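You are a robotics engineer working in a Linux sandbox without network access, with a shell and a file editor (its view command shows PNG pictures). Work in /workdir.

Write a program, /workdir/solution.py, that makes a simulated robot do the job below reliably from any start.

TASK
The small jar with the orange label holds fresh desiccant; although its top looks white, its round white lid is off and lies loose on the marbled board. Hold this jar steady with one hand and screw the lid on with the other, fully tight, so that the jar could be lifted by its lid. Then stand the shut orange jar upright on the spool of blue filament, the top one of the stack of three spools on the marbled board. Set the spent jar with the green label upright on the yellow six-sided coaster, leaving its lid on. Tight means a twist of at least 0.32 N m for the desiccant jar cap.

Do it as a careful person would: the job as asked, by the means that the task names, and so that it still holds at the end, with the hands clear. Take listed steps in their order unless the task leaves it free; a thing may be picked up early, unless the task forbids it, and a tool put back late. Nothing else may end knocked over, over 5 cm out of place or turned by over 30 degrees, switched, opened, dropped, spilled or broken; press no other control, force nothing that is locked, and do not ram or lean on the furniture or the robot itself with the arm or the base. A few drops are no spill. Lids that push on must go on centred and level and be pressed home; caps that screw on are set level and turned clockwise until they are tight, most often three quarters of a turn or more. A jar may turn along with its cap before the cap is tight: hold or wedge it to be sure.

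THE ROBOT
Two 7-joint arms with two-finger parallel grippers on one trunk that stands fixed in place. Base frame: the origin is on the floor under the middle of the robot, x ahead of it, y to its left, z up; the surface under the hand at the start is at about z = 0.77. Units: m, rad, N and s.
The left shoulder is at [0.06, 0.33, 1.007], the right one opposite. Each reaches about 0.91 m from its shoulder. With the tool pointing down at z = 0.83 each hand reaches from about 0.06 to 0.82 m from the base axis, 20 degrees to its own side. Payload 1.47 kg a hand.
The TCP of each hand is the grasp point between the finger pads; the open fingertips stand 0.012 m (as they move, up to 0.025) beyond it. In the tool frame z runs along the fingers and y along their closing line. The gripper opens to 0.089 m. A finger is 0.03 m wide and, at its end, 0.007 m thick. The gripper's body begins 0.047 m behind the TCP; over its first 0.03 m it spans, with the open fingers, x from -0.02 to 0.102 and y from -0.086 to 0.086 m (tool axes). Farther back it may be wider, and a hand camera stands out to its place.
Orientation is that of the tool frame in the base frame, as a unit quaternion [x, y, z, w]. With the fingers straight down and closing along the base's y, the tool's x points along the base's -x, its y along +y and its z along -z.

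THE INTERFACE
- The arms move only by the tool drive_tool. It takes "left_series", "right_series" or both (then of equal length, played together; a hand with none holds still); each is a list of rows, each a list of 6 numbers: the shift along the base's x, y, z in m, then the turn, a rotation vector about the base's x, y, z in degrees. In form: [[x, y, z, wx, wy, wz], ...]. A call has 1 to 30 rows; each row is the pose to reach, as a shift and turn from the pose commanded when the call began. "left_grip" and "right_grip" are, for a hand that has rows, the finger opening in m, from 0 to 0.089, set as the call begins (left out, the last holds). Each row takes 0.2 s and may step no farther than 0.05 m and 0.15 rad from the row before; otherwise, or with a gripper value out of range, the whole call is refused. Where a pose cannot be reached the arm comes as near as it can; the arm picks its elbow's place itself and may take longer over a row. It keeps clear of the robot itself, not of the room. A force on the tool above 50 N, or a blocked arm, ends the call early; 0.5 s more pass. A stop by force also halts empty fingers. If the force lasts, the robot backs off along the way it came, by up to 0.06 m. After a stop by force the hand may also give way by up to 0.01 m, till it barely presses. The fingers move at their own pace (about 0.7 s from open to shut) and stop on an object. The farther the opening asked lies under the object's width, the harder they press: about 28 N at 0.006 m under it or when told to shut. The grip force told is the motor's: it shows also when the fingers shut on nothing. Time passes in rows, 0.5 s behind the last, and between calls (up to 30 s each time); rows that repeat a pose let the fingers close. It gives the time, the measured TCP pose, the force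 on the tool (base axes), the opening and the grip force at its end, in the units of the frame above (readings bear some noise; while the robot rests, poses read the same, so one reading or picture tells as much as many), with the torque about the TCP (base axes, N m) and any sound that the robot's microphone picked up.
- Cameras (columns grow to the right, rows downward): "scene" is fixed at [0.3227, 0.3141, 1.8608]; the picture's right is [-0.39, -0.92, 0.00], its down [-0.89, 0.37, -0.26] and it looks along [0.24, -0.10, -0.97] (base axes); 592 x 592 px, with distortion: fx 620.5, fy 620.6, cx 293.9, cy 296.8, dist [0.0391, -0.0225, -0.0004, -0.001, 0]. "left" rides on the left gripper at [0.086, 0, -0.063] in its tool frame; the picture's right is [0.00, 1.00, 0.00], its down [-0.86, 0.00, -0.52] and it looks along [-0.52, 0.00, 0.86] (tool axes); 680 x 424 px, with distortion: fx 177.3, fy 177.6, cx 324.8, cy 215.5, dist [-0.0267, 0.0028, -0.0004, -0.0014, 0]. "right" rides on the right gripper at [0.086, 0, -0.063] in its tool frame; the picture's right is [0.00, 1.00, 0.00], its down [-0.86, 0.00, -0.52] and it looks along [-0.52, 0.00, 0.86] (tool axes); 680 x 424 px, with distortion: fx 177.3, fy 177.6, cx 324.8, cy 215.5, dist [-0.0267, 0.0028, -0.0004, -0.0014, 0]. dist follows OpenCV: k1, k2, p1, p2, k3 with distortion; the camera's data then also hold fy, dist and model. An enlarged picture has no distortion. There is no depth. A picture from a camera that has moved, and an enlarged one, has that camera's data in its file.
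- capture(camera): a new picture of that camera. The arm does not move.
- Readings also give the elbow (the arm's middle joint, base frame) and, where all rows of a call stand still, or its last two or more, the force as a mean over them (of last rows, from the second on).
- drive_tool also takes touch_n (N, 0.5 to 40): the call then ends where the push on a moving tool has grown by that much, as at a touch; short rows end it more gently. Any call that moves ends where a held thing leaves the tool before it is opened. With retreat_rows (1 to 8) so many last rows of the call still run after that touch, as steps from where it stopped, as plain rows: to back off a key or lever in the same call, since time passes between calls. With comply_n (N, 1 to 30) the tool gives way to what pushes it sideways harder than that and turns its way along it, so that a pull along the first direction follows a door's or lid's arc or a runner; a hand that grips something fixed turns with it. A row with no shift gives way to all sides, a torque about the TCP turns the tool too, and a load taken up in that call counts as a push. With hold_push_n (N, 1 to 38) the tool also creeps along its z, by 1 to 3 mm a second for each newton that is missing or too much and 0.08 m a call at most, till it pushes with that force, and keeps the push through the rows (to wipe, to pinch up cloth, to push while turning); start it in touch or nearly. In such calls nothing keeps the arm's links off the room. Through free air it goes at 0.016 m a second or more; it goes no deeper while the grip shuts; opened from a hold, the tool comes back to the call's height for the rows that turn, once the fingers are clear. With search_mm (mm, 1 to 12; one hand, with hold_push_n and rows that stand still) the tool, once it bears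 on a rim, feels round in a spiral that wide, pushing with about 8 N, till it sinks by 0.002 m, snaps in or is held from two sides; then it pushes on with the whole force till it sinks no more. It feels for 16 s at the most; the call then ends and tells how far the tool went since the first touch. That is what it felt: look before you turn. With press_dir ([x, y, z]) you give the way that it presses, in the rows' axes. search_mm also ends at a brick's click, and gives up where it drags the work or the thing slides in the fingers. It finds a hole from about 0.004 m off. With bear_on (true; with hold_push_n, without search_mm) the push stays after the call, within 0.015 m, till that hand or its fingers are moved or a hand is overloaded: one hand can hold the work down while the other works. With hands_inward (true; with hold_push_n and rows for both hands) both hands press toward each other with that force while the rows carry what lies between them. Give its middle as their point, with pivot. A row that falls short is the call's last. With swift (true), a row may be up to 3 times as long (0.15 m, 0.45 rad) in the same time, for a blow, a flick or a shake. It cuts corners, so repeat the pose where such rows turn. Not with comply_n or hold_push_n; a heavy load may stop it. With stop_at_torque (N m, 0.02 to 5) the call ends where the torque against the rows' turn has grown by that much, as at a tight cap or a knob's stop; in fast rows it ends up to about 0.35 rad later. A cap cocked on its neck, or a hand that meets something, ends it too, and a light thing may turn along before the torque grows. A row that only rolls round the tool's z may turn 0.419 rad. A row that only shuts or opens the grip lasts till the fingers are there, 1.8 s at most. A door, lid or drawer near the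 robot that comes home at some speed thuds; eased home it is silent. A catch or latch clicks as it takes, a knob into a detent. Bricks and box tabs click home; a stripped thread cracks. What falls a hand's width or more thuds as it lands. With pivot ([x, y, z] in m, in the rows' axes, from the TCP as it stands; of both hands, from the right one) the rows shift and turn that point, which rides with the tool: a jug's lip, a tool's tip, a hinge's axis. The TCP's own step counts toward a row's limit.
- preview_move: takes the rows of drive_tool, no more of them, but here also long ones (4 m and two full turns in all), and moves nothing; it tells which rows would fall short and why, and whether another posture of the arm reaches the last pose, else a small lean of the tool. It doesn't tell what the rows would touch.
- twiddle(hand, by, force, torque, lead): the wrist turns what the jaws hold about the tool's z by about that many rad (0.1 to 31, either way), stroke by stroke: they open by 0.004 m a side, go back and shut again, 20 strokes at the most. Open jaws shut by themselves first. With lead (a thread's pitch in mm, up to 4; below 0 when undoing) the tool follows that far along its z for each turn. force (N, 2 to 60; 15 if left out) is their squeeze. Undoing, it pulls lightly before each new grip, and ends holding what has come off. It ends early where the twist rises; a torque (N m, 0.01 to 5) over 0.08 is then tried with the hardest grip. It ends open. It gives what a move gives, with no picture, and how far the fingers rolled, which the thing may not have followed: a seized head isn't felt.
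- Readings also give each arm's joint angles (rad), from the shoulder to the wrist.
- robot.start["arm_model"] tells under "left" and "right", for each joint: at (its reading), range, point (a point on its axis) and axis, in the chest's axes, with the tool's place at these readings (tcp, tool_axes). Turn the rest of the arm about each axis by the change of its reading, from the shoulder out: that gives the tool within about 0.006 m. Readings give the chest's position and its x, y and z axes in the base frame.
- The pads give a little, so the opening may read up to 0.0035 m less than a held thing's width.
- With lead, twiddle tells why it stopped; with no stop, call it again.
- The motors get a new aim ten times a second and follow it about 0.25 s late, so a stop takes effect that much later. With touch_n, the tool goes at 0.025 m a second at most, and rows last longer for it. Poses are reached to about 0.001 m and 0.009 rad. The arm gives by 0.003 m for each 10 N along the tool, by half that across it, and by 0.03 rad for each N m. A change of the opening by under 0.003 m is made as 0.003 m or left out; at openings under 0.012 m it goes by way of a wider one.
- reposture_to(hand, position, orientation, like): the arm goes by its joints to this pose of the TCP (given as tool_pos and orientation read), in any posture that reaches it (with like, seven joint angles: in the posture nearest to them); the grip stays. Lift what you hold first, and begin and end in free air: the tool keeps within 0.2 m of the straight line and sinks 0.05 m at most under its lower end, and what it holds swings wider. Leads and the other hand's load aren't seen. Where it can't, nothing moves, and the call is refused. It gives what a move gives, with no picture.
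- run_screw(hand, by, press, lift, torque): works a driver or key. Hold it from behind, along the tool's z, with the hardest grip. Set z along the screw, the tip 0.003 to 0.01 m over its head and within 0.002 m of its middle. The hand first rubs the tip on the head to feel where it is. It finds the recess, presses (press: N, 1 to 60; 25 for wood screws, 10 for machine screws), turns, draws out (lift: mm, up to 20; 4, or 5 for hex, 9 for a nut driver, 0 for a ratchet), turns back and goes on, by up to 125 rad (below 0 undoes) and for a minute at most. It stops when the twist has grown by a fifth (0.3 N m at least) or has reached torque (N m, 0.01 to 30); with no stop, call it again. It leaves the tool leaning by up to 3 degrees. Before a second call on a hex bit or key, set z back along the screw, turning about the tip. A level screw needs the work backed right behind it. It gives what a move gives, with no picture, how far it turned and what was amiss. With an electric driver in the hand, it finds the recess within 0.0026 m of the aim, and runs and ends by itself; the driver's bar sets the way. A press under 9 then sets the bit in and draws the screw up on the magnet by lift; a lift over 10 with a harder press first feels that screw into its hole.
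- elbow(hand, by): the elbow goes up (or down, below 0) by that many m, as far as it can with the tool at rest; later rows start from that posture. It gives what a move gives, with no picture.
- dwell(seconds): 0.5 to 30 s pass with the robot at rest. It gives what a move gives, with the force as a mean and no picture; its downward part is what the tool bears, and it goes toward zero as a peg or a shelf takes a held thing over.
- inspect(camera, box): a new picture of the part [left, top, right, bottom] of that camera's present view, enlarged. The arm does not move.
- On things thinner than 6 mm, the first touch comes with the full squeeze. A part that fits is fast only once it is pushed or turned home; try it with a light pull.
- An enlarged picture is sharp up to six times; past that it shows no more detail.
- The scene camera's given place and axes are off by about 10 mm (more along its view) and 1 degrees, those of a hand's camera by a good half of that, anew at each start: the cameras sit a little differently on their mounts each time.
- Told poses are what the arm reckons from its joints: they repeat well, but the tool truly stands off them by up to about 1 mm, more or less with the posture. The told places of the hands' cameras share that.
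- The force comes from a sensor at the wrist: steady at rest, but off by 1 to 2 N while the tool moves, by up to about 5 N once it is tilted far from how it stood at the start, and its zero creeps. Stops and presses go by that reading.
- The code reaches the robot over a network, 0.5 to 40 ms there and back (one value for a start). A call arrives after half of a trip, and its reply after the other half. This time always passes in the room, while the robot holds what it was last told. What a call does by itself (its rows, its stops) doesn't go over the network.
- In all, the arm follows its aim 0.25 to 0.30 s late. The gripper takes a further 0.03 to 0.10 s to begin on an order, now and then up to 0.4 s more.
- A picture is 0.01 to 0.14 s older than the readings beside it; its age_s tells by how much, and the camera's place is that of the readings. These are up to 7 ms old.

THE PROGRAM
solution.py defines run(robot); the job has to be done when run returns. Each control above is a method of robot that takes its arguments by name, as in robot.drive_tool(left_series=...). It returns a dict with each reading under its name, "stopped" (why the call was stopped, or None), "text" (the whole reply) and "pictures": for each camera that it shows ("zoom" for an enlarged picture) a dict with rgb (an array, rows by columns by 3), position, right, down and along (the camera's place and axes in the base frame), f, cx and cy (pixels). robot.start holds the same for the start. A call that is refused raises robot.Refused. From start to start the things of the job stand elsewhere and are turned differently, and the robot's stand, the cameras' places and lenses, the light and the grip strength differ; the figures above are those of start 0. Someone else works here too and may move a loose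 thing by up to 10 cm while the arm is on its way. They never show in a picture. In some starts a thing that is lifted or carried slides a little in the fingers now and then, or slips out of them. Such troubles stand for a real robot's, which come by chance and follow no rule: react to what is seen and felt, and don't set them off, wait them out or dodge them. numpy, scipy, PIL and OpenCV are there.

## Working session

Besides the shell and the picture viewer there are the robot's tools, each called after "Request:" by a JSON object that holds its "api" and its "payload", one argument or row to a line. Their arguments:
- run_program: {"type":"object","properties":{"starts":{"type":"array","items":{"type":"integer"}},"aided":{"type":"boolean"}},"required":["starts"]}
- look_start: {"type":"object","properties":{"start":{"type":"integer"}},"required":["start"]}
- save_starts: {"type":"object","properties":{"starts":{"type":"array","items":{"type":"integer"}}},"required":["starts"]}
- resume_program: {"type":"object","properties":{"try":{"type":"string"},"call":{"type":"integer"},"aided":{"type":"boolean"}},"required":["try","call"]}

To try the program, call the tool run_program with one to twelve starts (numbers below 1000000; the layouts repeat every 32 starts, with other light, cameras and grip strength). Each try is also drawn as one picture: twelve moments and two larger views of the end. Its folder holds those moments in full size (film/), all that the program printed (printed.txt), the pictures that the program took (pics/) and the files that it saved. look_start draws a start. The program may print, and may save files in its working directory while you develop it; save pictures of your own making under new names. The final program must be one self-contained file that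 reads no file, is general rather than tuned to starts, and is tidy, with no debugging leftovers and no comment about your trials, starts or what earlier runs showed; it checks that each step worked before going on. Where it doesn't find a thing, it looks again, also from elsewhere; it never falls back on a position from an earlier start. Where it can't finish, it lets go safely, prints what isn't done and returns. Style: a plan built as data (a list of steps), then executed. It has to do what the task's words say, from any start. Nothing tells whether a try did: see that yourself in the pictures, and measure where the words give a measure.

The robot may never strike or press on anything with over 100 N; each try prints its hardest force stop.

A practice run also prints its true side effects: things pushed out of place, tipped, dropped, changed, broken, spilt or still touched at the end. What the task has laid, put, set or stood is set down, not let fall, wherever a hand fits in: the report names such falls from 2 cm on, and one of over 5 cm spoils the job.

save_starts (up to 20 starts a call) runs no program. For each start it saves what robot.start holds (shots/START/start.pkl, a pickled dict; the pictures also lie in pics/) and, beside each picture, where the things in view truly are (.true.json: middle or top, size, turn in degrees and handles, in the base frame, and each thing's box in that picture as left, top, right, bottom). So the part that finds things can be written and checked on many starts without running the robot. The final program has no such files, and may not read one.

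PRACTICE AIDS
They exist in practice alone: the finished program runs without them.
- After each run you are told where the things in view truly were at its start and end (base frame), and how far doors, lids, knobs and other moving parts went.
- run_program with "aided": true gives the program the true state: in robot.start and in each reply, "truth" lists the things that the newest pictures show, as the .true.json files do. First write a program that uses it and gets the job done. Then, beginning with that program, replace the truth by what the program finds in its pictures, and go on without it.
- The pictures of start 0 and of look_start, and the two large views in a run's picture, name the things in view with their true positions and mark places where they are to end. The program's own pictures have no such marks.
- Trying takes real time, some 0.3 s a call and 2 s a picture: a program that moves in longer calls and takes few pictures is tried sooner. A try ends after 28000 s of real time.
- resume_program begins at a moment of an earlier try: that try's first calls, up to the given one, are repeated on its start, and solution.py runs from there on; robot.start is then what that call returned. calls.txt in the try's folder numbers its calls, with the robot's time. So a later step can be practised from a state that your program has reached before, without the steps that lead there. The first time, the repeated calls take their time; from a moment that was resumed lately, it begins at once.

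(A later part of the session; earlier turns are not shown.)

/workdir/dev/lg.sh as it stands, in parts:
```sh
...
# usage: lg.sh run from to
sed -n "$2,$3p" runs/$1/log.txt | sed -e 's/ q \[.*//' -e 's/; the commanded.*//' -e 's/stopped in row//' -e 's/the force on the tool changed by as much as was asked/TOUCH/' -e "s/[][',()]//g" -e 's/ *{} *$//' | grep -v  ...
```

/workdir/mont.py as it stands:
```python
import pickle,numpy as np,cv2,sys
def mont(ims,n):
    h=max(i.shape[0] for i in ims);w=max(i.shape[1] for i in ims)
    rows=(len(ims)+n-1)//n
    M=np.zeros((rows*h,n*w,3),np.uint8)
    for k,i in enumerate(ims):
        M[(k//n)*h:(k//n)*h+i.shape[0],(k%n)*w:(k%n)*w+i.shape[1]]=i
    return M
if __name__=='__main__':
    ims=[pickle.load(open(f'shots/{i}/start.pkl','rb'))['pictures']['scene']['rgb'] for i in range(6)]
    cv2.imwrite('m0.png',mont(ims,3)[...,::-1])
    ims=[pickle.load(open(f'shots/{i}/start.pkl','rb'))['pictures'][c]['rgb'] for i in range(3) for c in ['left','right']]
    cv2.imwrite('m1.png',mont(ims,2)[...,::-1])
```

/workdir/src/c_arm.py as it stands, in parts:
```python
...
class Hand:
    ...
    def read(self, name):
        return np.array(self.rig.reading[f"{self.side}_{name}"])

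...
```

View /workdir/m0.png

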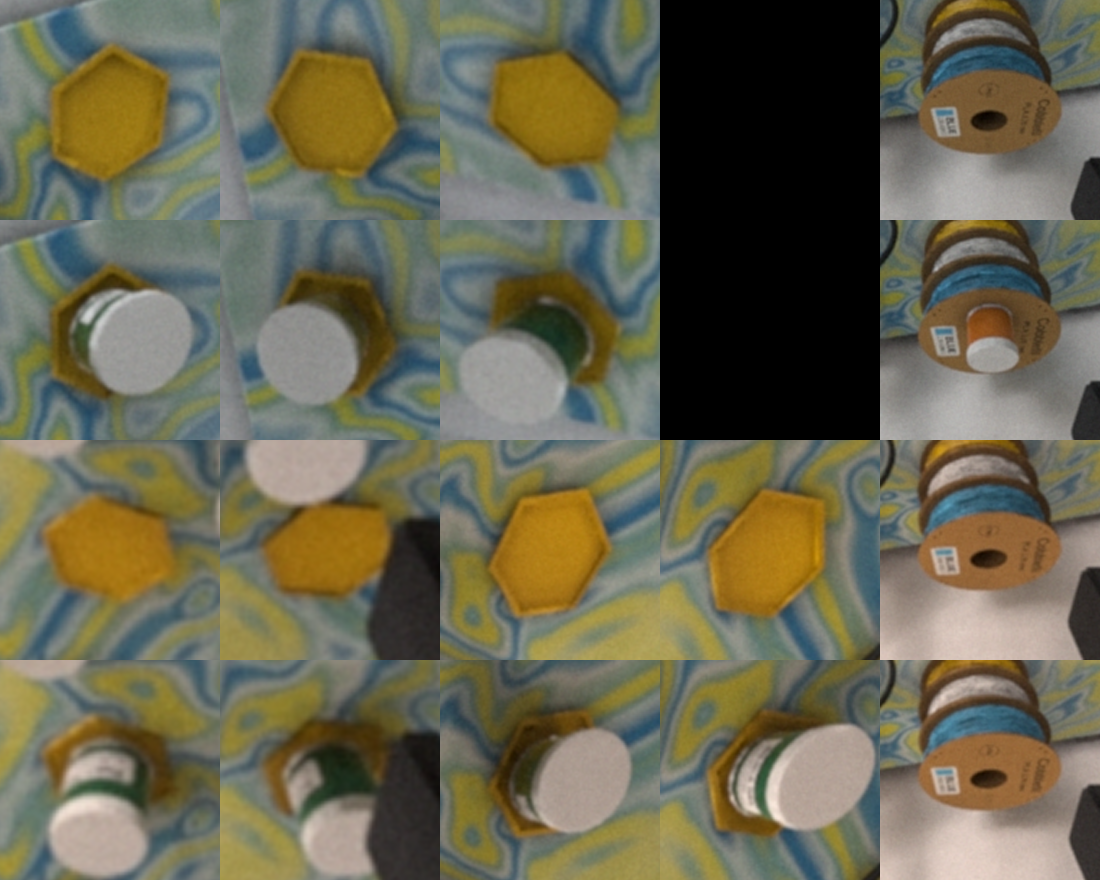

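```bash
cd /workdir; cat > dev/caps.py <<'EOF'
import sys,re,glob,json; sys.path.insert(0,'.')
from mont import mont
from PIL import Image
import numpy as np
def caps(run):
    """(line number, log line, file) of each capture"""
    L=open(f'runs/{run}/log.txt').read().split('\n')
    F=sorted(f for f in glob.glob(f'runs/{run}/pics/*_left.png') if '000_' not in f)
    C=[(i,l) for i,l in enumerate(L) if re.match(r'  #\d+ cap',l)]
    return L,[(i,l,f) for (i,l),f in zip(C,F)]
def after(run,pat,k=0,n=0):
    L,C=caps(run); i=[j for j,l in enumerate(L) if l.startswith(pat)][k]
    return [f for j,l,f in C if j>i][n]
def show(fs,c=2,out='m0.png'): Image.fromarray(mont([np.array(Image.open(f).convert('RGB')) for f in fs],c)).save(out)
EOF
python3 - <<'EOF'
exec(open('dev/caps.py').read())
show([after('015_start17','> hold_jar'),after('015_start16','> take green'),after('015_start21','> take green'),after('015_start21','> take lid'),after('015_start19','> take orange',1),after('015_start21','> take orange',-1)])
EOF
for s in 16 17 18 19 20 21 22 23 24 25 27 30; do echo -n "$s "; grep -m1 '^things' runs/015_start$s/log.txt | sed -e 's/.*mount//' -e 's/\(board 0.....\).*/\1/' | tr -d '\n'; grep -B3 -m1 '^> take lid' runs/015_start$s/log.txt | grep touch_n | awk '{printf " touch %s",$6}' | tr -d '],' ; echo -n " | "; grep '^< lid_height' runs/015_start$s/log.txt | cut -c14-19 | tr '\n' ' '; echo; done
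```

```text
16  [-0.0025 -0.0046  0.0089  0.006   0.0128 -0.0117] board 0.7854 touch 0.8043 | 0.0654 0.0623 
17  [-0.0039 -0.0009  0.0005 -0.0165  0.0047  0.0042] board 0.7860 touch 0.8041 | 0.0653 0.0655 0.0653 0.0657 0.0655 
18  [-0.007   0.0011 -0.0084 -0.0034  0.0078 -0.0117] board 0.7855 touch 0.8037 | 0.0647 0.0616 
19  [ 0.0019 -0.      0.0007 -0.0034 -0.0037  0.0049] board 0.7871 touch 0.804 | 0.0643 0.0617 
20  [-0.0056 -0.0014 -0.0038  0.0031 -0.0038  0.0012] board 0.7876 touch 0.8045 | 0.0640 0.0612 
21  [ 0.0015  0.0009 -0.0044  0.0002  0.0112 -0.0006] board 0.7866 touch 0.8048 | 0.0654 0.0624 
22  [-0.001   0.0033  0.0121 -0.0002 -0.0032 -0.0068] board 0.7870 touch 0.8043 | 0.0643 0.0616 
23  [ 0.0029 -0.0041  0.0065 -0.0065 -0.0026 -0.0014] board 0.7847 touch 0.8046 | 0.0661 0.0632 
24  [ 0.0029  0.0026 -0.0119 -0.0008  0.0049 -0.0061] board 0.7868 touch 0.8037 | 0.0644 0.0614 
25  [ 0.0005  0.0063 -0.0008 -0.0018 -0.0092 -0.0076] board 0.7863 touch 0.8041 | 0.0652 0.0625 
27  [-0.0049  0.0022 -0.0033 -0.0164 -0.0003  0.0095] board 0.7873 touch 0.804 | 0.0650 0.0621 
30  [-0.0034  0.005   0.0017 -0.0054 -0.0096  0.0009] board 0.7863 touch 0.8036 | 0.0651 0.0622 
```

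View /workdir/m0.png

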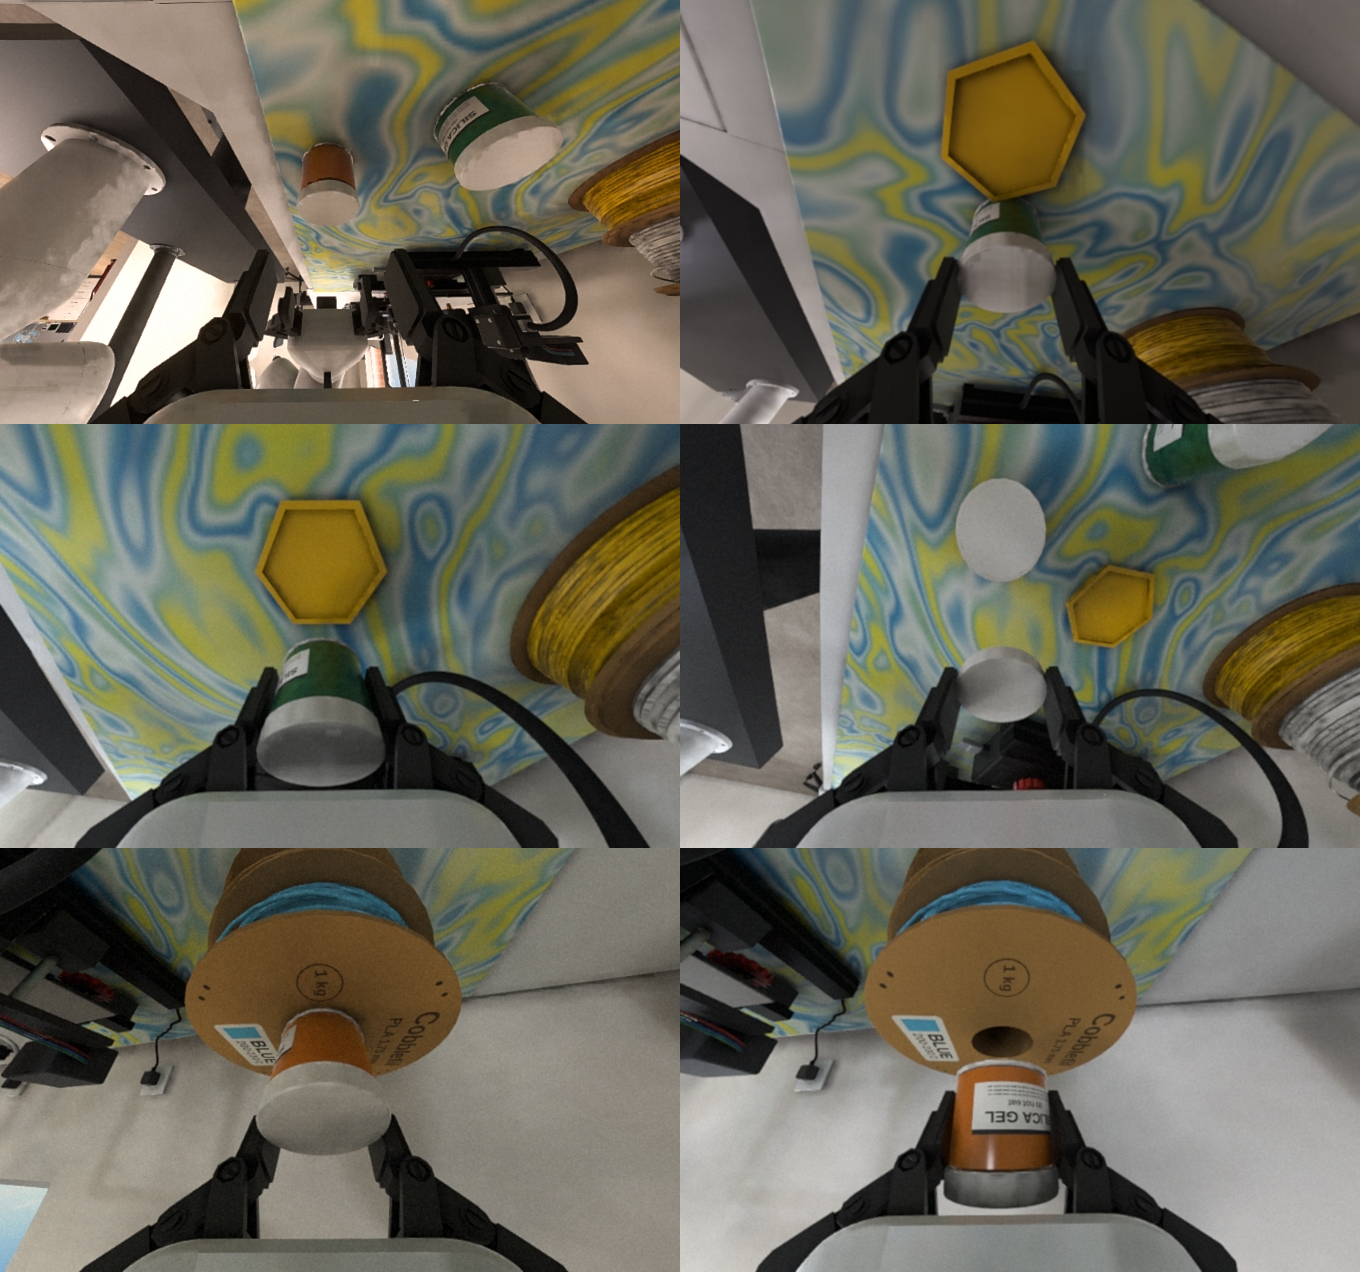

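```bash
cd /workdir && ls && cat mk.sh && wc -l src/*.py && cat src/a_vision.py
```

```text
dev
m0.png
m1.png
mk.sh
mm.py
mont.py
pics
runs
shots
show_truth.py
solution.py
src
start0
#!/bin/sh
cd /workdir
cat src/a_vision.py src/b_scene.py src/c_arm.py src/d_job.py > solution.py
[ "$1" = final ] || cat dev/dbg.py $1 >> solution.py
python3 -c "import ast;ast.parse(open('solution.py').read())" && wc -l solution.py
  247 src/a_vision.py
  114 src/b_scene.py
  157 src/c_arm.py
  529 src/d_job.py
 1047 total
"""Shut the fresh desiccant jar, stand it on the blue spool and put the spent jar on its coaster.

The left hand looks, carries and turns; the right hand holds the jar.  All places come from the
left hand's camera, which is first calibrated on the pattern of the board.  PLAN, at the end of
this file, lists the steps, each with the check that tells whether it is done.
"""
import itertools
from collections import namedtuple

import cv2
import numpy as np
from scipy.optimize import least_squares
from scipy.spatial.transform import Rotation

UP = np.array([0.0, 0.0, 1.0])


class Trouble(Exception):
    """Something did not go as it should have."""


def horizontal(degrees):
    """The level unit vector(s) with this heading."""
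    angle = np.radians(degrees)
    return np.stack([np.cos(angle), np.sin(angle), np.zeros_like(angle)], axis=-1)


def grid(low, high, z, spacing):
    """Points of a level rectangle, as an array of x by y by 3."""
    x, y = np.meshgrid(np.arange(low[0], high[0] + 1e-9, spacing),
                       np.arange(low[1], high[1] + 1e-9, spacing), indexing="ij")
    return np.dstack([x, y, np.full(x.shape, z)])


def square(middle, half, spacing):
    """A list of points that fill a level square."""
    return grid(middle - half, middle + half, middle[2], spacing).reshape(-1, 3)


def apart(a, b):
    """The distance between two points as seen from above."""
    return float(np.hypot(a[0] - b[0], a[1] - b[1]))


# ---------------------------------------------------------------------------------------------
# What the things look like.  Colours are logarithms of red, green and blue.

def whiteness(colour):
    return 6 * colour.min(-1) - 2 * colour.max(-1)


def warmth(colour):
    return 10 * (colour[..., 0] - colour[..., 1])


def goldenness(colour):
    return 6 * np.maximum(colour[..., 0] - colour[..., 2], 1.0)


# A top face: the tone that marks it, its least and greatest radius, its height over the foot of
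# the thing, how far its side wall goes on downward in that tone, at which parts of its radius it
# is of one hue, and how much that hue may vary.
Face = namedtuple("Face", "tone inner outer height wall plain spread")
LID = Face(whiteness, 0.029, 0.029, 0.012, 0.012, (0.35, 0.72), 0.15)
OPEN_JAR = Face(whiteness, 0.026, 0.026, 0.059, 0.010, (0.35, 0.72), 0.15)
SHUT_JAR = LID._replace(height=0.062)
SEATED_JAR = LID._replace(height=0.065)
PERCHED_JAR = LID._replace(height=0.071)
COASTER = Face(goldenness, 0.039, 0.045, 0.007, 0.007, (0.88,), 0.6)
SPOOLS = Face(warmth, 0.099, 0.101, 0.198, 0.003, (0.9,), 0.25)

RING = horizontal(np.arange(0, 360, 15.0))


class View:
    """A picture with its camera's place, corrected by the mount's error (shift, turn)."""

    def __init__(self, picture, mount):
        self.picture = picture
        self.colour = np.log(cv2.GaussianBlur(picture["rgb"].astype(np.float32), (0, 0), 0.7) + 10)
        self.hidden = np.zeros(self.colour.shape[:2], np.uint8)
        told = Rotation.from_matrix(np.column_stack([picture[k] for k in ("right", "down", "along")]))
        self.origin = picture["position"] + told.apply(mount[:3])
        self.axes = (told * Rotation.from_rotvec(mount[3:])).as_matrix()

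    def pixels(self, points):
        """Columns and rows of points, and their depth."""
        local = (points - self.origin) @ self.axes
        depth = local[..., 2]
        x, y = (np.clip(local[..., i] / np.maximum(depth, 1e-6), -3, 3) for i in (0, 1))
        lens = self.picture
        k1, k2, p1, p2, k3 = lens.get("dist", np.zeros(5))
        r2 = x * x + y * y
        scale = 1 + r2 * (k1 + r2 * (k2 + r2 * k3))
        u = lens["cx"] + lens["f"] * (x * scale + 2 * p1 * x * y + p2 * (r2 + 2 * x * x))
        v = lens["cy"] + lens.get("fy", lens["f"]) * (y * scale + 2 * p2 * x * y + p1 * (r2 + 2 * y * y))
        return u.astype(np.float32), v.astype(np.float32), depth

    def sample(self, points):
        """The colours at a two-dimensional array of points, and which of them can be seen."""
        u, v, depth = self.pixels(points)
        hidden = cv2.remap(self.hidden, u, v, cv2.INTER_NEAREST, borderValue=1)
        colours = cv2.remap(self.colour, u, v, cv2.INTER_LINEAR, borderMode=cv2.BORDER_REPLICATE)
        return colours, (depth > 0.01) & (hidden == 0)

    def hide(self, points):
        """Mark what lies behind the body with these corners as not to be seen."""
        u, v, _ = self.pixels(points.reshape(-1, 3))
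        cv2.fillConvexPoly(self.hidden, cv2.convexHull(np.column_stack([u, v]).astype(np.int32)), 1)

    def steepness(self, points):
        """The sine of the angle by which the camera looks down on the points."""
        rays = self.origin - points
        return rays[..., 2] / np.linalg.norm(rays, axis=-1)


def match_patches(views, area, reach):
    """Rays (view, view, ray, ray) to the same bits of the board's pattern, from pairs of views."""
    spacing, half = area[1, 0, 0] - area[0, 0, 0], 22
    reach = int(reach / spacing)
    maps = []
    for view in views:
        colours, seen = view.sample(area)
        usable = seen & (view.steepness(area) > 0.6) & (colours.max(-1) > 4.0)
        maps.append((colours[..., 0] - colours[..., 2], usable))
    wide = half + reach
    spots = list(itertools.product(*(range(wide, n - wide, 28) for n in area.shape[:2])))
    matches = []
    for (a, b), (i, j) in itertools.product(itertools.combinations(range(len(views)), 2), spots):
        box = np.s_[i - half:i + half + 1, j - half:j + half + 1]
        if not (maps[a][1][box].all() and maps[b][1][box].all()) or maps[a][0][box].std() < 0.12:
            continue
        around = maps[b][0][i - wide:i + wide + 1, j - wide:j + wide + 1]
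        fit = cv2.matchTemplate(around, maps[a][0][box], cv2.TM_CCOEFF_NORMED)
        p, q = np.unravel_index(fit.argmax(), fit.shape)
        if fit[p, q] < 0.9 or min(p, q) < 1 or max(p, q) >= 2 * reach:
            continue
        top = fit[p - 1:p + 2, q - 1:q + 2]
        slope = np.array([top[2, 1] - top[0, 1], top[1, 2] - top[1, 0]]) / 2
        cross = (top[2, 2] + top[0, 0] - top[0, 2] - top[2, 0]) / 4
        bend = np.array([[top[:, 1] @ [1, -2, 1], cross], [cross, top[1] @ [1, -2, 1]]])
        if np.linalg.eigvalsh(bend).max() < -0.002:
            shift = (np.array([p, q]) - reach - np.linalg.solve(bend, slope)) * spacing
            matches.append((a, b, (area[i, j] - views[a].origin) @ views[a].axes,
                            (area[i, j] + [*shift, 0] - views[b].origin) @ views[b].axes))
    return matches


def calibrate(views_with, zone, height):
    """The mount's error and the board's height with which all views agree on the board's pattern."""
    guess = np.r_[np.zeros(6), height]
    for reach in (0.03, 0.006):
        matches = match_patches(views_with(guess[:6]), grid(*zone, guess[6], 0.001), reach)
        if len(matches) < 30:
            raise Trouble("too little of the board shows")
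        first, second, first_rays, second_rays = (np.array(part) for part in zip(*matches))

        def misfit(x):
            views = views_with(x[:6])
            origins, axes = np.array([v.origin for v in views]), np.array([v.axes for v in views])
            hits = []
            for index, rays in ((first, first_rays), (second, second_rays)):
                rays = np.einsum("nij,nj->ni", axes[index], rays)
                hits.append(origins[index, :2] + rays[:, :2] * (x[6] - origins[index, 2:]) / rays[:, 2:])
            return np.r_[1000 * (hits[0] - hits[1]).ravel(), 50 * x[:6]]

        guess = least_squares(misfit, guess, loss="cauchy", f_scale=0.5, x_scale=0.001).x
    if abs(guess[:3]).max() > 0.025:
        raise Trouble("the views of the board do not agree")
    return guess[:6], guess[6]


def face_scores(views, face, tops, gap):
    """For each guess of a face's middle: 1 where it is of one hue and its tone drops all round."""
    total, count = np.zeros(len(tops)), np.zeros(len(tops))
    for view in views:
        wall = face.wall * ((view.origin - tops) @ RING.T > face.outer)
        rings = [part * face.inner * RING for part in face.plain]
        rings += [(face.inner - gap) * RING, (face.outer + gap) * RING - wall[..., None] * UP]
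        (*plain, inside, outside), seen = zip(*(view.sample(tops[:, None] + ring) for ring in rings))
        seen = np.all(seen, axis=0) & (view.steepness(tops) > 0.35)[:, None]
        share = seen / np.maximum(seen.sum(1, keepdims=True), 1)
        hues = np.diff(plain, axis=-1)
        usual = (hues[0] * share[..., None]).sum(1, keepdims=True)
        even = (np.exp(-((hues - usual) ** 2).sum(-1).max(0) / face.spread ** 2) * share).sum(1)
        total += even ** 2 * (np.tanh(face.tone(inside) - face.tone(outside)) * seen).sum(1)
        count += seen.sum(1)
    return total / np.maximum(count, len(RING) * min(1.5, 0.4 * len(views)))


def find_faces(views, face, guesses, number=1):
    """The best fits of a face among guesses of its middle, as (score, middle)."""
    scores = np.concatenate([face_scores(views, face, part, 0.004)
                             for part in np.array_split(guesses, len(guesses) // 2000 + 1)])
    found = []
    for _ in range(number):
        best = guesses[scores.argmax()]
        scores[np.linalg.norm(guesses - best, axis=1) < face.outer] = -np.inf
        near = square(best, 0.005, 0.001)
        fine = sum(face_scores(views, face, near, gap) for gap in (0.0015, 0.004)) / 2
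        found.append((fine.max(), np.average(near, axis=0, weights=np.maximum(fine - fine.max() + 0.04, 0))))
    return found


def label_shares(views, top):
    """How much of the wall under this top of a jar is orange, and how much is green."""
    walls = []
    for view in views:
        toward = (view.origin - top) * [1, 1, 0]
        facing = RING[RING @ toward > 0.045]
        white, seen = view.sample(top + 0.015 * RING[None])
        if len(facing) and seen.all():
            drops = np.linspace(0.02, 0.05, 7)[:, None, None] * UP
            colours, seen = view.sample(top + 0.028 * facing - drops)
            walls.extend(colours[seen] - np.median(white[0], axis=0))
    red, green, blue = np.reshape(walls, (-1, 3)).T
    shares = {"orange": (red - green > 0.22) & (green > blue),
              "green": (green - red > 0.15) & (green > blue) & (green < -0.4)}
    return {name: share.sum() / max(len(share), 40) for name, share in shares.items()}


def label(views, top):
    """The colour of the label on the jar with this top, or None."""
    shares = label_shares(views, top)
    colour = max(shares, key=shares.get)
    return colour if shares[colour] > 0.03 else None


def measure_disc(view, face, top):
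    """Fit the outline of a white face seen from straight above.

    Returns its middle, with the height that its apparent size gives, and the share of the outline
    that agrees.
    """
    ring = horizontal(np.arange(0, 360, 3.0))
    circle = np.array([top[0], top[1], face.outer])
    for band in (0.006, 0.003, 0.0015):
        radii = circle[2] + np.arange(-band, band, 0.0001)
        points = [circle[0], circle[1], top[2]] + radii[:, None] * ring[:, None]
        colours = cv2.GaussianBlur(view.sample(points)[0], (0, 1), 3)
        change = np.linalg.norm(np.gradient(colours, axis=1), axis=-1)
        edge = points[np.arange(len(ring)), change.argmax(1), :2]
        fit = least_squares(lambda c: np.linalg.norm(edge - c[:2], axis=1) - c[2], circle,
                            loss="cauchy", f_scale=band / 8, x_scale=0.001, gtol=None)
        circle = fit.x
    middle = view.origin + ([circle[0], circle[1], top[2]] - view.origin) * face.outer / circle[2]
    return middle, np.mean(abs(fit.fun) < 0.0005)
```

```bash
cd /workdir && cat src/b_scene.py
```

```text
# ---------------------------------------------------------------------------------------------
# Where things are, and how much room there is between them.

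TABLE_HEIGHT = 0.78                            # first guess of the board's height
ZONE = ((0.20, 0.00), (0.76, 0.74))            # what the left hand reaches from above
FAR_ZONE = ((0.50, 0.10), (1.00, 0.74))        # what it reaches leaning forward
WHOLE_ZONE = ((0.16, -0.30), (0.90, 0.80))
SURE = 0.4                                     # the least score of a face that counts as found
JARS = ("orange", "green")
NAMES = {"orange": "the orange jar", "green": "the green jar", "lid": "the lid",
         "coaster": "the coaster", "spool": "the spool"}


class Thing:
    """A thing that stands at a place: x, y and the height of its foot over the board."""

    def __init__(self, face, place):
        self.face, self.place = face, np.array(place, float)

    def top(self, board):
        return self.place + (board + self.face.height) * UP

    def corners(self, board):
        rim = self.top(board) + (self.face.outer + 0.001) * RING
        return np.array([rim, rim - self.face.height * UP])


class Scene:
    """What the pictures have shown: the board, what is fixed on it, and the things of the job."""

    def __init__(self, views, board):
        self.board, self.things = board, {}
        area = grid(*WHOLE_ZONE, board, 0.004)
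        votes = np.zeros((3, *area.shape[:2]))
        for view in views:
            colours, seen = view.sample(area)
            seen &= view.steepness(area) > 0.35
            red, green, blue = np.moveaxis(colours, -1, 0)
            marbled = (green - red > 0.2) | ((green - blue > 0.35) & (red - green < 0.13))
            dark = colours.max(-1) < np.median(colours.max(-1)[seen & marbled]) - 0.8
            votes += seen * np.array([seen, marbled & ~dark, dark])
        marbled, dark = (((vote >= 0.5 * votes[0]) & (votes[0] > 0)).astype(np.uint8) for vote in votes[1:])
        joined = cv2.morphologyEx(marbled, cv2.MORPH_CLOSE, np.ones((11, 11)))
        _, labels, stats, _ = cv2.connectedComponentsWithStats(joined)
        cells = np.argwhere(labels == 1 + stats[1:, cv2.CC_STAT_AREA].argmax())
        inside = cv2.fillConvexPoly(np.zeros_like(dark), cv2.convexHull(cells[:, ::-1].astype(np.int32)), 1)
        self.area = area
        self.margins = 0.004 * cv2.distanceTransform(inside, cv2.DIST_L2, 5)
        dark[:cells[:, 0].min() + 8] = 0
        fixed = area[::3, ::3][cv2.morphologyEx(dark, cv2.MORPH_OPEN, np.ones((3, 3)))[::3, ::3] > 0]
        self.fixed = np.array([[x, y, 0.008, 0.15] for x, y, _ in fixed]).reshape(-1, 4)

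    def margin(self, places):
        """How far places lie inside the board's edge."""
        cells = np.round((places[..., :2] - self.area[0, 0, :2]) / 0.004).astype(int)
        cells = np.clip(cells, 0, np.array(self.margins.shape) - 1)
        return self.margins[cells[..., 0], cells[..., 1]]

    def search(self, views, face, guesses, foot=0.0, number=1):
        """The things that fit a face best at these places, as (score, thing)."""
        lift = (self.board + face.height) * UP
        found = find_faces(views, face, guesses * [1, 1, 0] + lift + foot * UP, number)
        return [(score, Thing(face, top - lift)) for score, top in found]

    def survey(self, far_views, views):
        """Find all things anew: those on the board in the views, the spool's top in the far views."""
        self.things = {}
        self.keep("spool", self.search(far_views, SPOOLS, grid(*FAR_ZONE, 0, 0.005).reshape(-1, 3)))
        places = grid(*ZONE, 0, 0.004).reshape(-1, 3)
        places = self.beside(places[self.margin(places) > 0.005], ["spool"])
        jars = [found for face in (OPEN_JAR, SHUT_JAR, PERCHED_JAR)
                for found in self.search(views, face, places, number=2)]
        labels = [label(views, jar.top(self.board)) for _, jar in jars]
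        self.keep("orange", [find for find, colour in zip(jars, labels) if colour == "orange"])
        self.keep("green", [find for find, colour in zip(jars, labels) if colour == "green" and find[1].face == SHUT_JAR])
        if "spool" in self.things:
            on_spool = square(self["spool"].place, 0.075, 0.004)
            on_spool = on_spool[np.linalg.norm(on_spool - self["spool"].place, axis=1) < 0.075]
            self.keep("orange", self.search(far_views, SHUT_JAR, on_spool, SPOOLS.height), 0.7)
        for name, view in itertools.product(set(JARS) & set(self.things), views):
            view.hide(self[name].corners(self.board))
        self.keep("coaster", self.search(views, COASTER, places))
        self.keep("lid", self.search(views, LID, self.beside(places, JARS)))

    def beside(self, places, names):
        """Those places at which a jar or lid would not stand in one of the named things."""
        for name in set(names) & set(self.things):
            places = places[np.linalg.norm((places - self[name].place)[:, :2], axis=1) > self[name].face.outer + 0.02]
        return places

    def keep(self, name, found, needed=SURE):
        """Take the best of the finds as that thing, if it is good enough."""
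        score, thing = max(found, key=lambda find: find[0], default=(0, None))
        if score >= needed:
            self.things[name] = thing

    def __getitem__(self, name):
        if name not in self.things:
            raise Trouble(f"{NAMES[name]} is not to be seen")
        return self.things[name]

    def posts(self, without=()):
        """What stands in the way, as upright cylinders: x, y, radius, height."""
        loose = [[*thing.place[:2], thing.face.outer, thing.place[2] + thing.face.height]
                 for name, thing in self.things.items() if name not in without]
        return np.vstack([self.fixed, np.reshape(loose, (-1, 4))])


def room(parts, posts):
    """The least gap between parts (x, y, height of the underside, radius) and posts."""
    beside = np.linalg.norm(parts[:, None, :2] - posts[:, :2], axis=-1) - parts[:, 3:] - posts[:, 2]
    return np.maximum(beside, parts[:, 2:3] - posts[:, 3]).min(initial=1.0)
```

```bash
cd /workdir && cat src/c_arm.py
```

```text
# ---------------------------------------------------------------------------------------------
# The hands.  A pose is a place (x, y, height over the board), a heading and a lean toward that
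# heading, both in degrees; the fingers always close along a level line.

Pose = namedtuple("Pose", "place heading lean")


def blend(a, b, part):
    """The pose that lies this part of the way from a to b."""
    return Pose(*(x + part * (y - x) for x, y in zip(a, b)))


def shifted(pose, by):
    return pose._replace(place=pose.place + by)


class Hand:
    """One arm with its gripper; roll 0 keeps the camera behind the lean, roll 180 on top of it."""

    def __init__(self, rig, side, roll, least_heading):
        self.rig, self.side, self.roll, self.least_heading = rig, side, roll, least_heading

    def read(self, name):
        return np.array(self.rig.reading[f"{self.side}_{name}"])

    @property
    def width(self):
        return float(self.read("gripper_width"))

    @property
    def place(self):
        return self.read("tool_pos") - self.rig.floor * UP

    @property
    def rotation(self):
        return Rotation.from_quat(self.read("orientation"))

    @property
    def pose(self):
        _, across, along = (self.rotation * Rotation.from_euler("z", -self.roll, degrees=True)).as_matrix().T
        heading = (np.degrees(np.arctan2(-across[0], across[1])) - self.least_heading) % 360 + self.least_heading
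        return Pose(self.place, heading, np.degrees(np.arctan2(along @ horizontal(heading), -along[2])))

    def attitude(self, pose):
        return Rotation.from_euler("ZYZ", [pose.heading, 180 - pose.lean, self.roll], degrees=True)

    def parts(self, pose, opening):
        """The hand as short upright cylinders: x, y, height of the underside, radius."""
        balls = [(0, 0, -0.085, 0.04), (0.05, 0, -0.068, 0.02), (0.086, 0, -0.063, 0.016)]
        balls += [(0, 0, z, 0.055) for z in (-0.14, -0.2, -0.26)]
        for side in (-1, 1):
            balls += [(x, side * (opening / 2 + out), z, radius) for x, out, z, radius in (
                (-0.008, 0.003, 0.012, 0.008), (0.008, 0.003, 0.012, 0.008),
                (0, 0.01, -0.015, 0.016), (0, 0.022, -0.052, 0.02))]
        balls = np.array(balls)
        middles = pose.place + self.attitude(pose).apply(balls[:, :3])
        return np.column_stack([middles - balls[:, 3:] * UP, balls[:, 3]])

    def screens(self):
        """The corners of the fingers and of the gripper's body, which block the camera's view."""
        half = self.width / 2
        bodies = [[(0, y, z) for y in (-0.09, 0.09) for z in (-0.04, -0.06)]]
        for side in (-1, 1):
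            bodies.append([(x, side * (half + out), z) for x in (-0.016, 0.016)
                           for out, z in ((0, 0.022), (0.008, 0.022), (0, -0.047), (0.045, -0.047))])
        return [self.read("tool_pos") + self.rotation.apply(body) for body in bodies]

    def rows(self, poses):
        place, back = self.place, self.rotation.inv()
        return [[*(pose.place - place), *np.degrees((self.attitude(pose) * back).as_rotvec())] for pose in poses]

    def drive(self, rows, opening=None, **options):
        """Play rows; True if they ended at the touch or twist that the options wait for."""
        options[f"{self.side}_series"] = [[float(value) for value in row] for row in rows]
        if opening is not None:
            options[f"{self.side}_grip"] = float(opening)
        self.rig.reading = self.rig.robot.drive_tool(**options)
        stop = self.rig.reading["stopped"]
        if stop and not any(words in stop for words in ("as much as was asked", "the amount asked")):
            raise Trouble(stop)
        return bool(stop)

    def go(self, pose, step=0.04, opening=None, **options):
        """Move straight to a pose; True if a touch that the options wait for ended the move."""
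        start = self.pose
        turn = np.hypot(pose.heading - start.heading, pose.lean - start.lean)
        count = int(max(np.linalg.norm(pose.place - start.place) / step, turn / 7)) + 1
        if count > 28:
            return any(self.go(part, step, opening, **options) for part in (blend(start, pose, 0.5), pose))
        way = [blend(start, pose, (k + 1) / count) for k in range(count)]
        if self.drive(self.rows(way + [pose]), opening, **options):
            return True
        if np.linalg.norm(self.place - pose.place) > 0.006 or (self.rotation * self.attitude(pose).inv()).magnitude() > 0.05:
            raise Trouble(f"the {self.side} hand did not get where it was sent")
        return False

    def settle(self, pose):
        """Move to a pose, and make up for what the arm misses it by."""
        for _ in range(3):
            self.go(pose, 0.015)
            if np.linalg.norm(self.place - pose.place) < 0.0008:
                return

    def feel(self, pose):
        """Move gently toward a pose; True if something was touched on the way."""
        return self.go(pose, 0.004, touch_n=3)

    def creep(self, pose):
        """Move gently to a pose that is meant to be free."""
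        if self.go(pose, 0.005, touch_n=5):
            raise Trouble(f"the {self.side} hand met something")

    def grip(self, opening):
        self.drive([[0] * 6], opening)

    def reaches(self, *poses):
        """Whether the arm can go through these poses from where it is."""
        way = [blend(a, b, part) for a, b in zip((self.pose, *poses), poses) for part in (1 / 3, 2 / 3, 1)]
        rows = [[float(value) for value in row] for row in self.rows(way)]
        return "every row is in reach" in self.rig.robot.preview_move(**{f"{self.side}_series": rows})["text"]

    def reposture(self, pose, joints):
        self.rig.reading = self.rig.robot.reposture_to(
            hand=self.side, position=(pose.place + self.rig.floor * UP).tolist(),
            orientation=self.attitude(pose).as_quat().tolist(), like=joints)
        if self.rig.reading["stopped"]:
            raise Trouble(self.rig.reading["stopped"])


class Rig:
    """The robot: its latest readings, its hands and the left hand's camera."""

    def __init__(self, robot):
        self.robot, self.reading = robot, robot.start
        self.floor = TABLE_HEIGHT
        self.mount = np.zeros(6)
        self.left = Hand(self, "left", 0, -320)
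        self.right = Hand(self, "right", 180, -180)

    def view(self, picture, screens):
        view = View(picture, self.mount)
        for corners in screens:
            view.hide(corners)
        return view

    def snap(self, around=None):
        """A picture from the left hand, enlarged around some points if given, and what screens it."""
        picture = self.robot.capture(camera="left")["pictures"]["left"]
        if around is not None:
            u, v, _ = View(picture, self.mount).pixels(around.reshape(-1, 3))
            height, width = picture["rgb"].shape[:2]
            box = np.clip([u.min(), v.min(), u.max(), v.max()], 0, [width, height] * 2).astype(int)
            if min(box[2:] - box[:2]) > 20:
                picture = self.robot.inspect(camera="left", box=box.tolist())["pictures"]["zoom"]
        return picture, self.left.screens()
```

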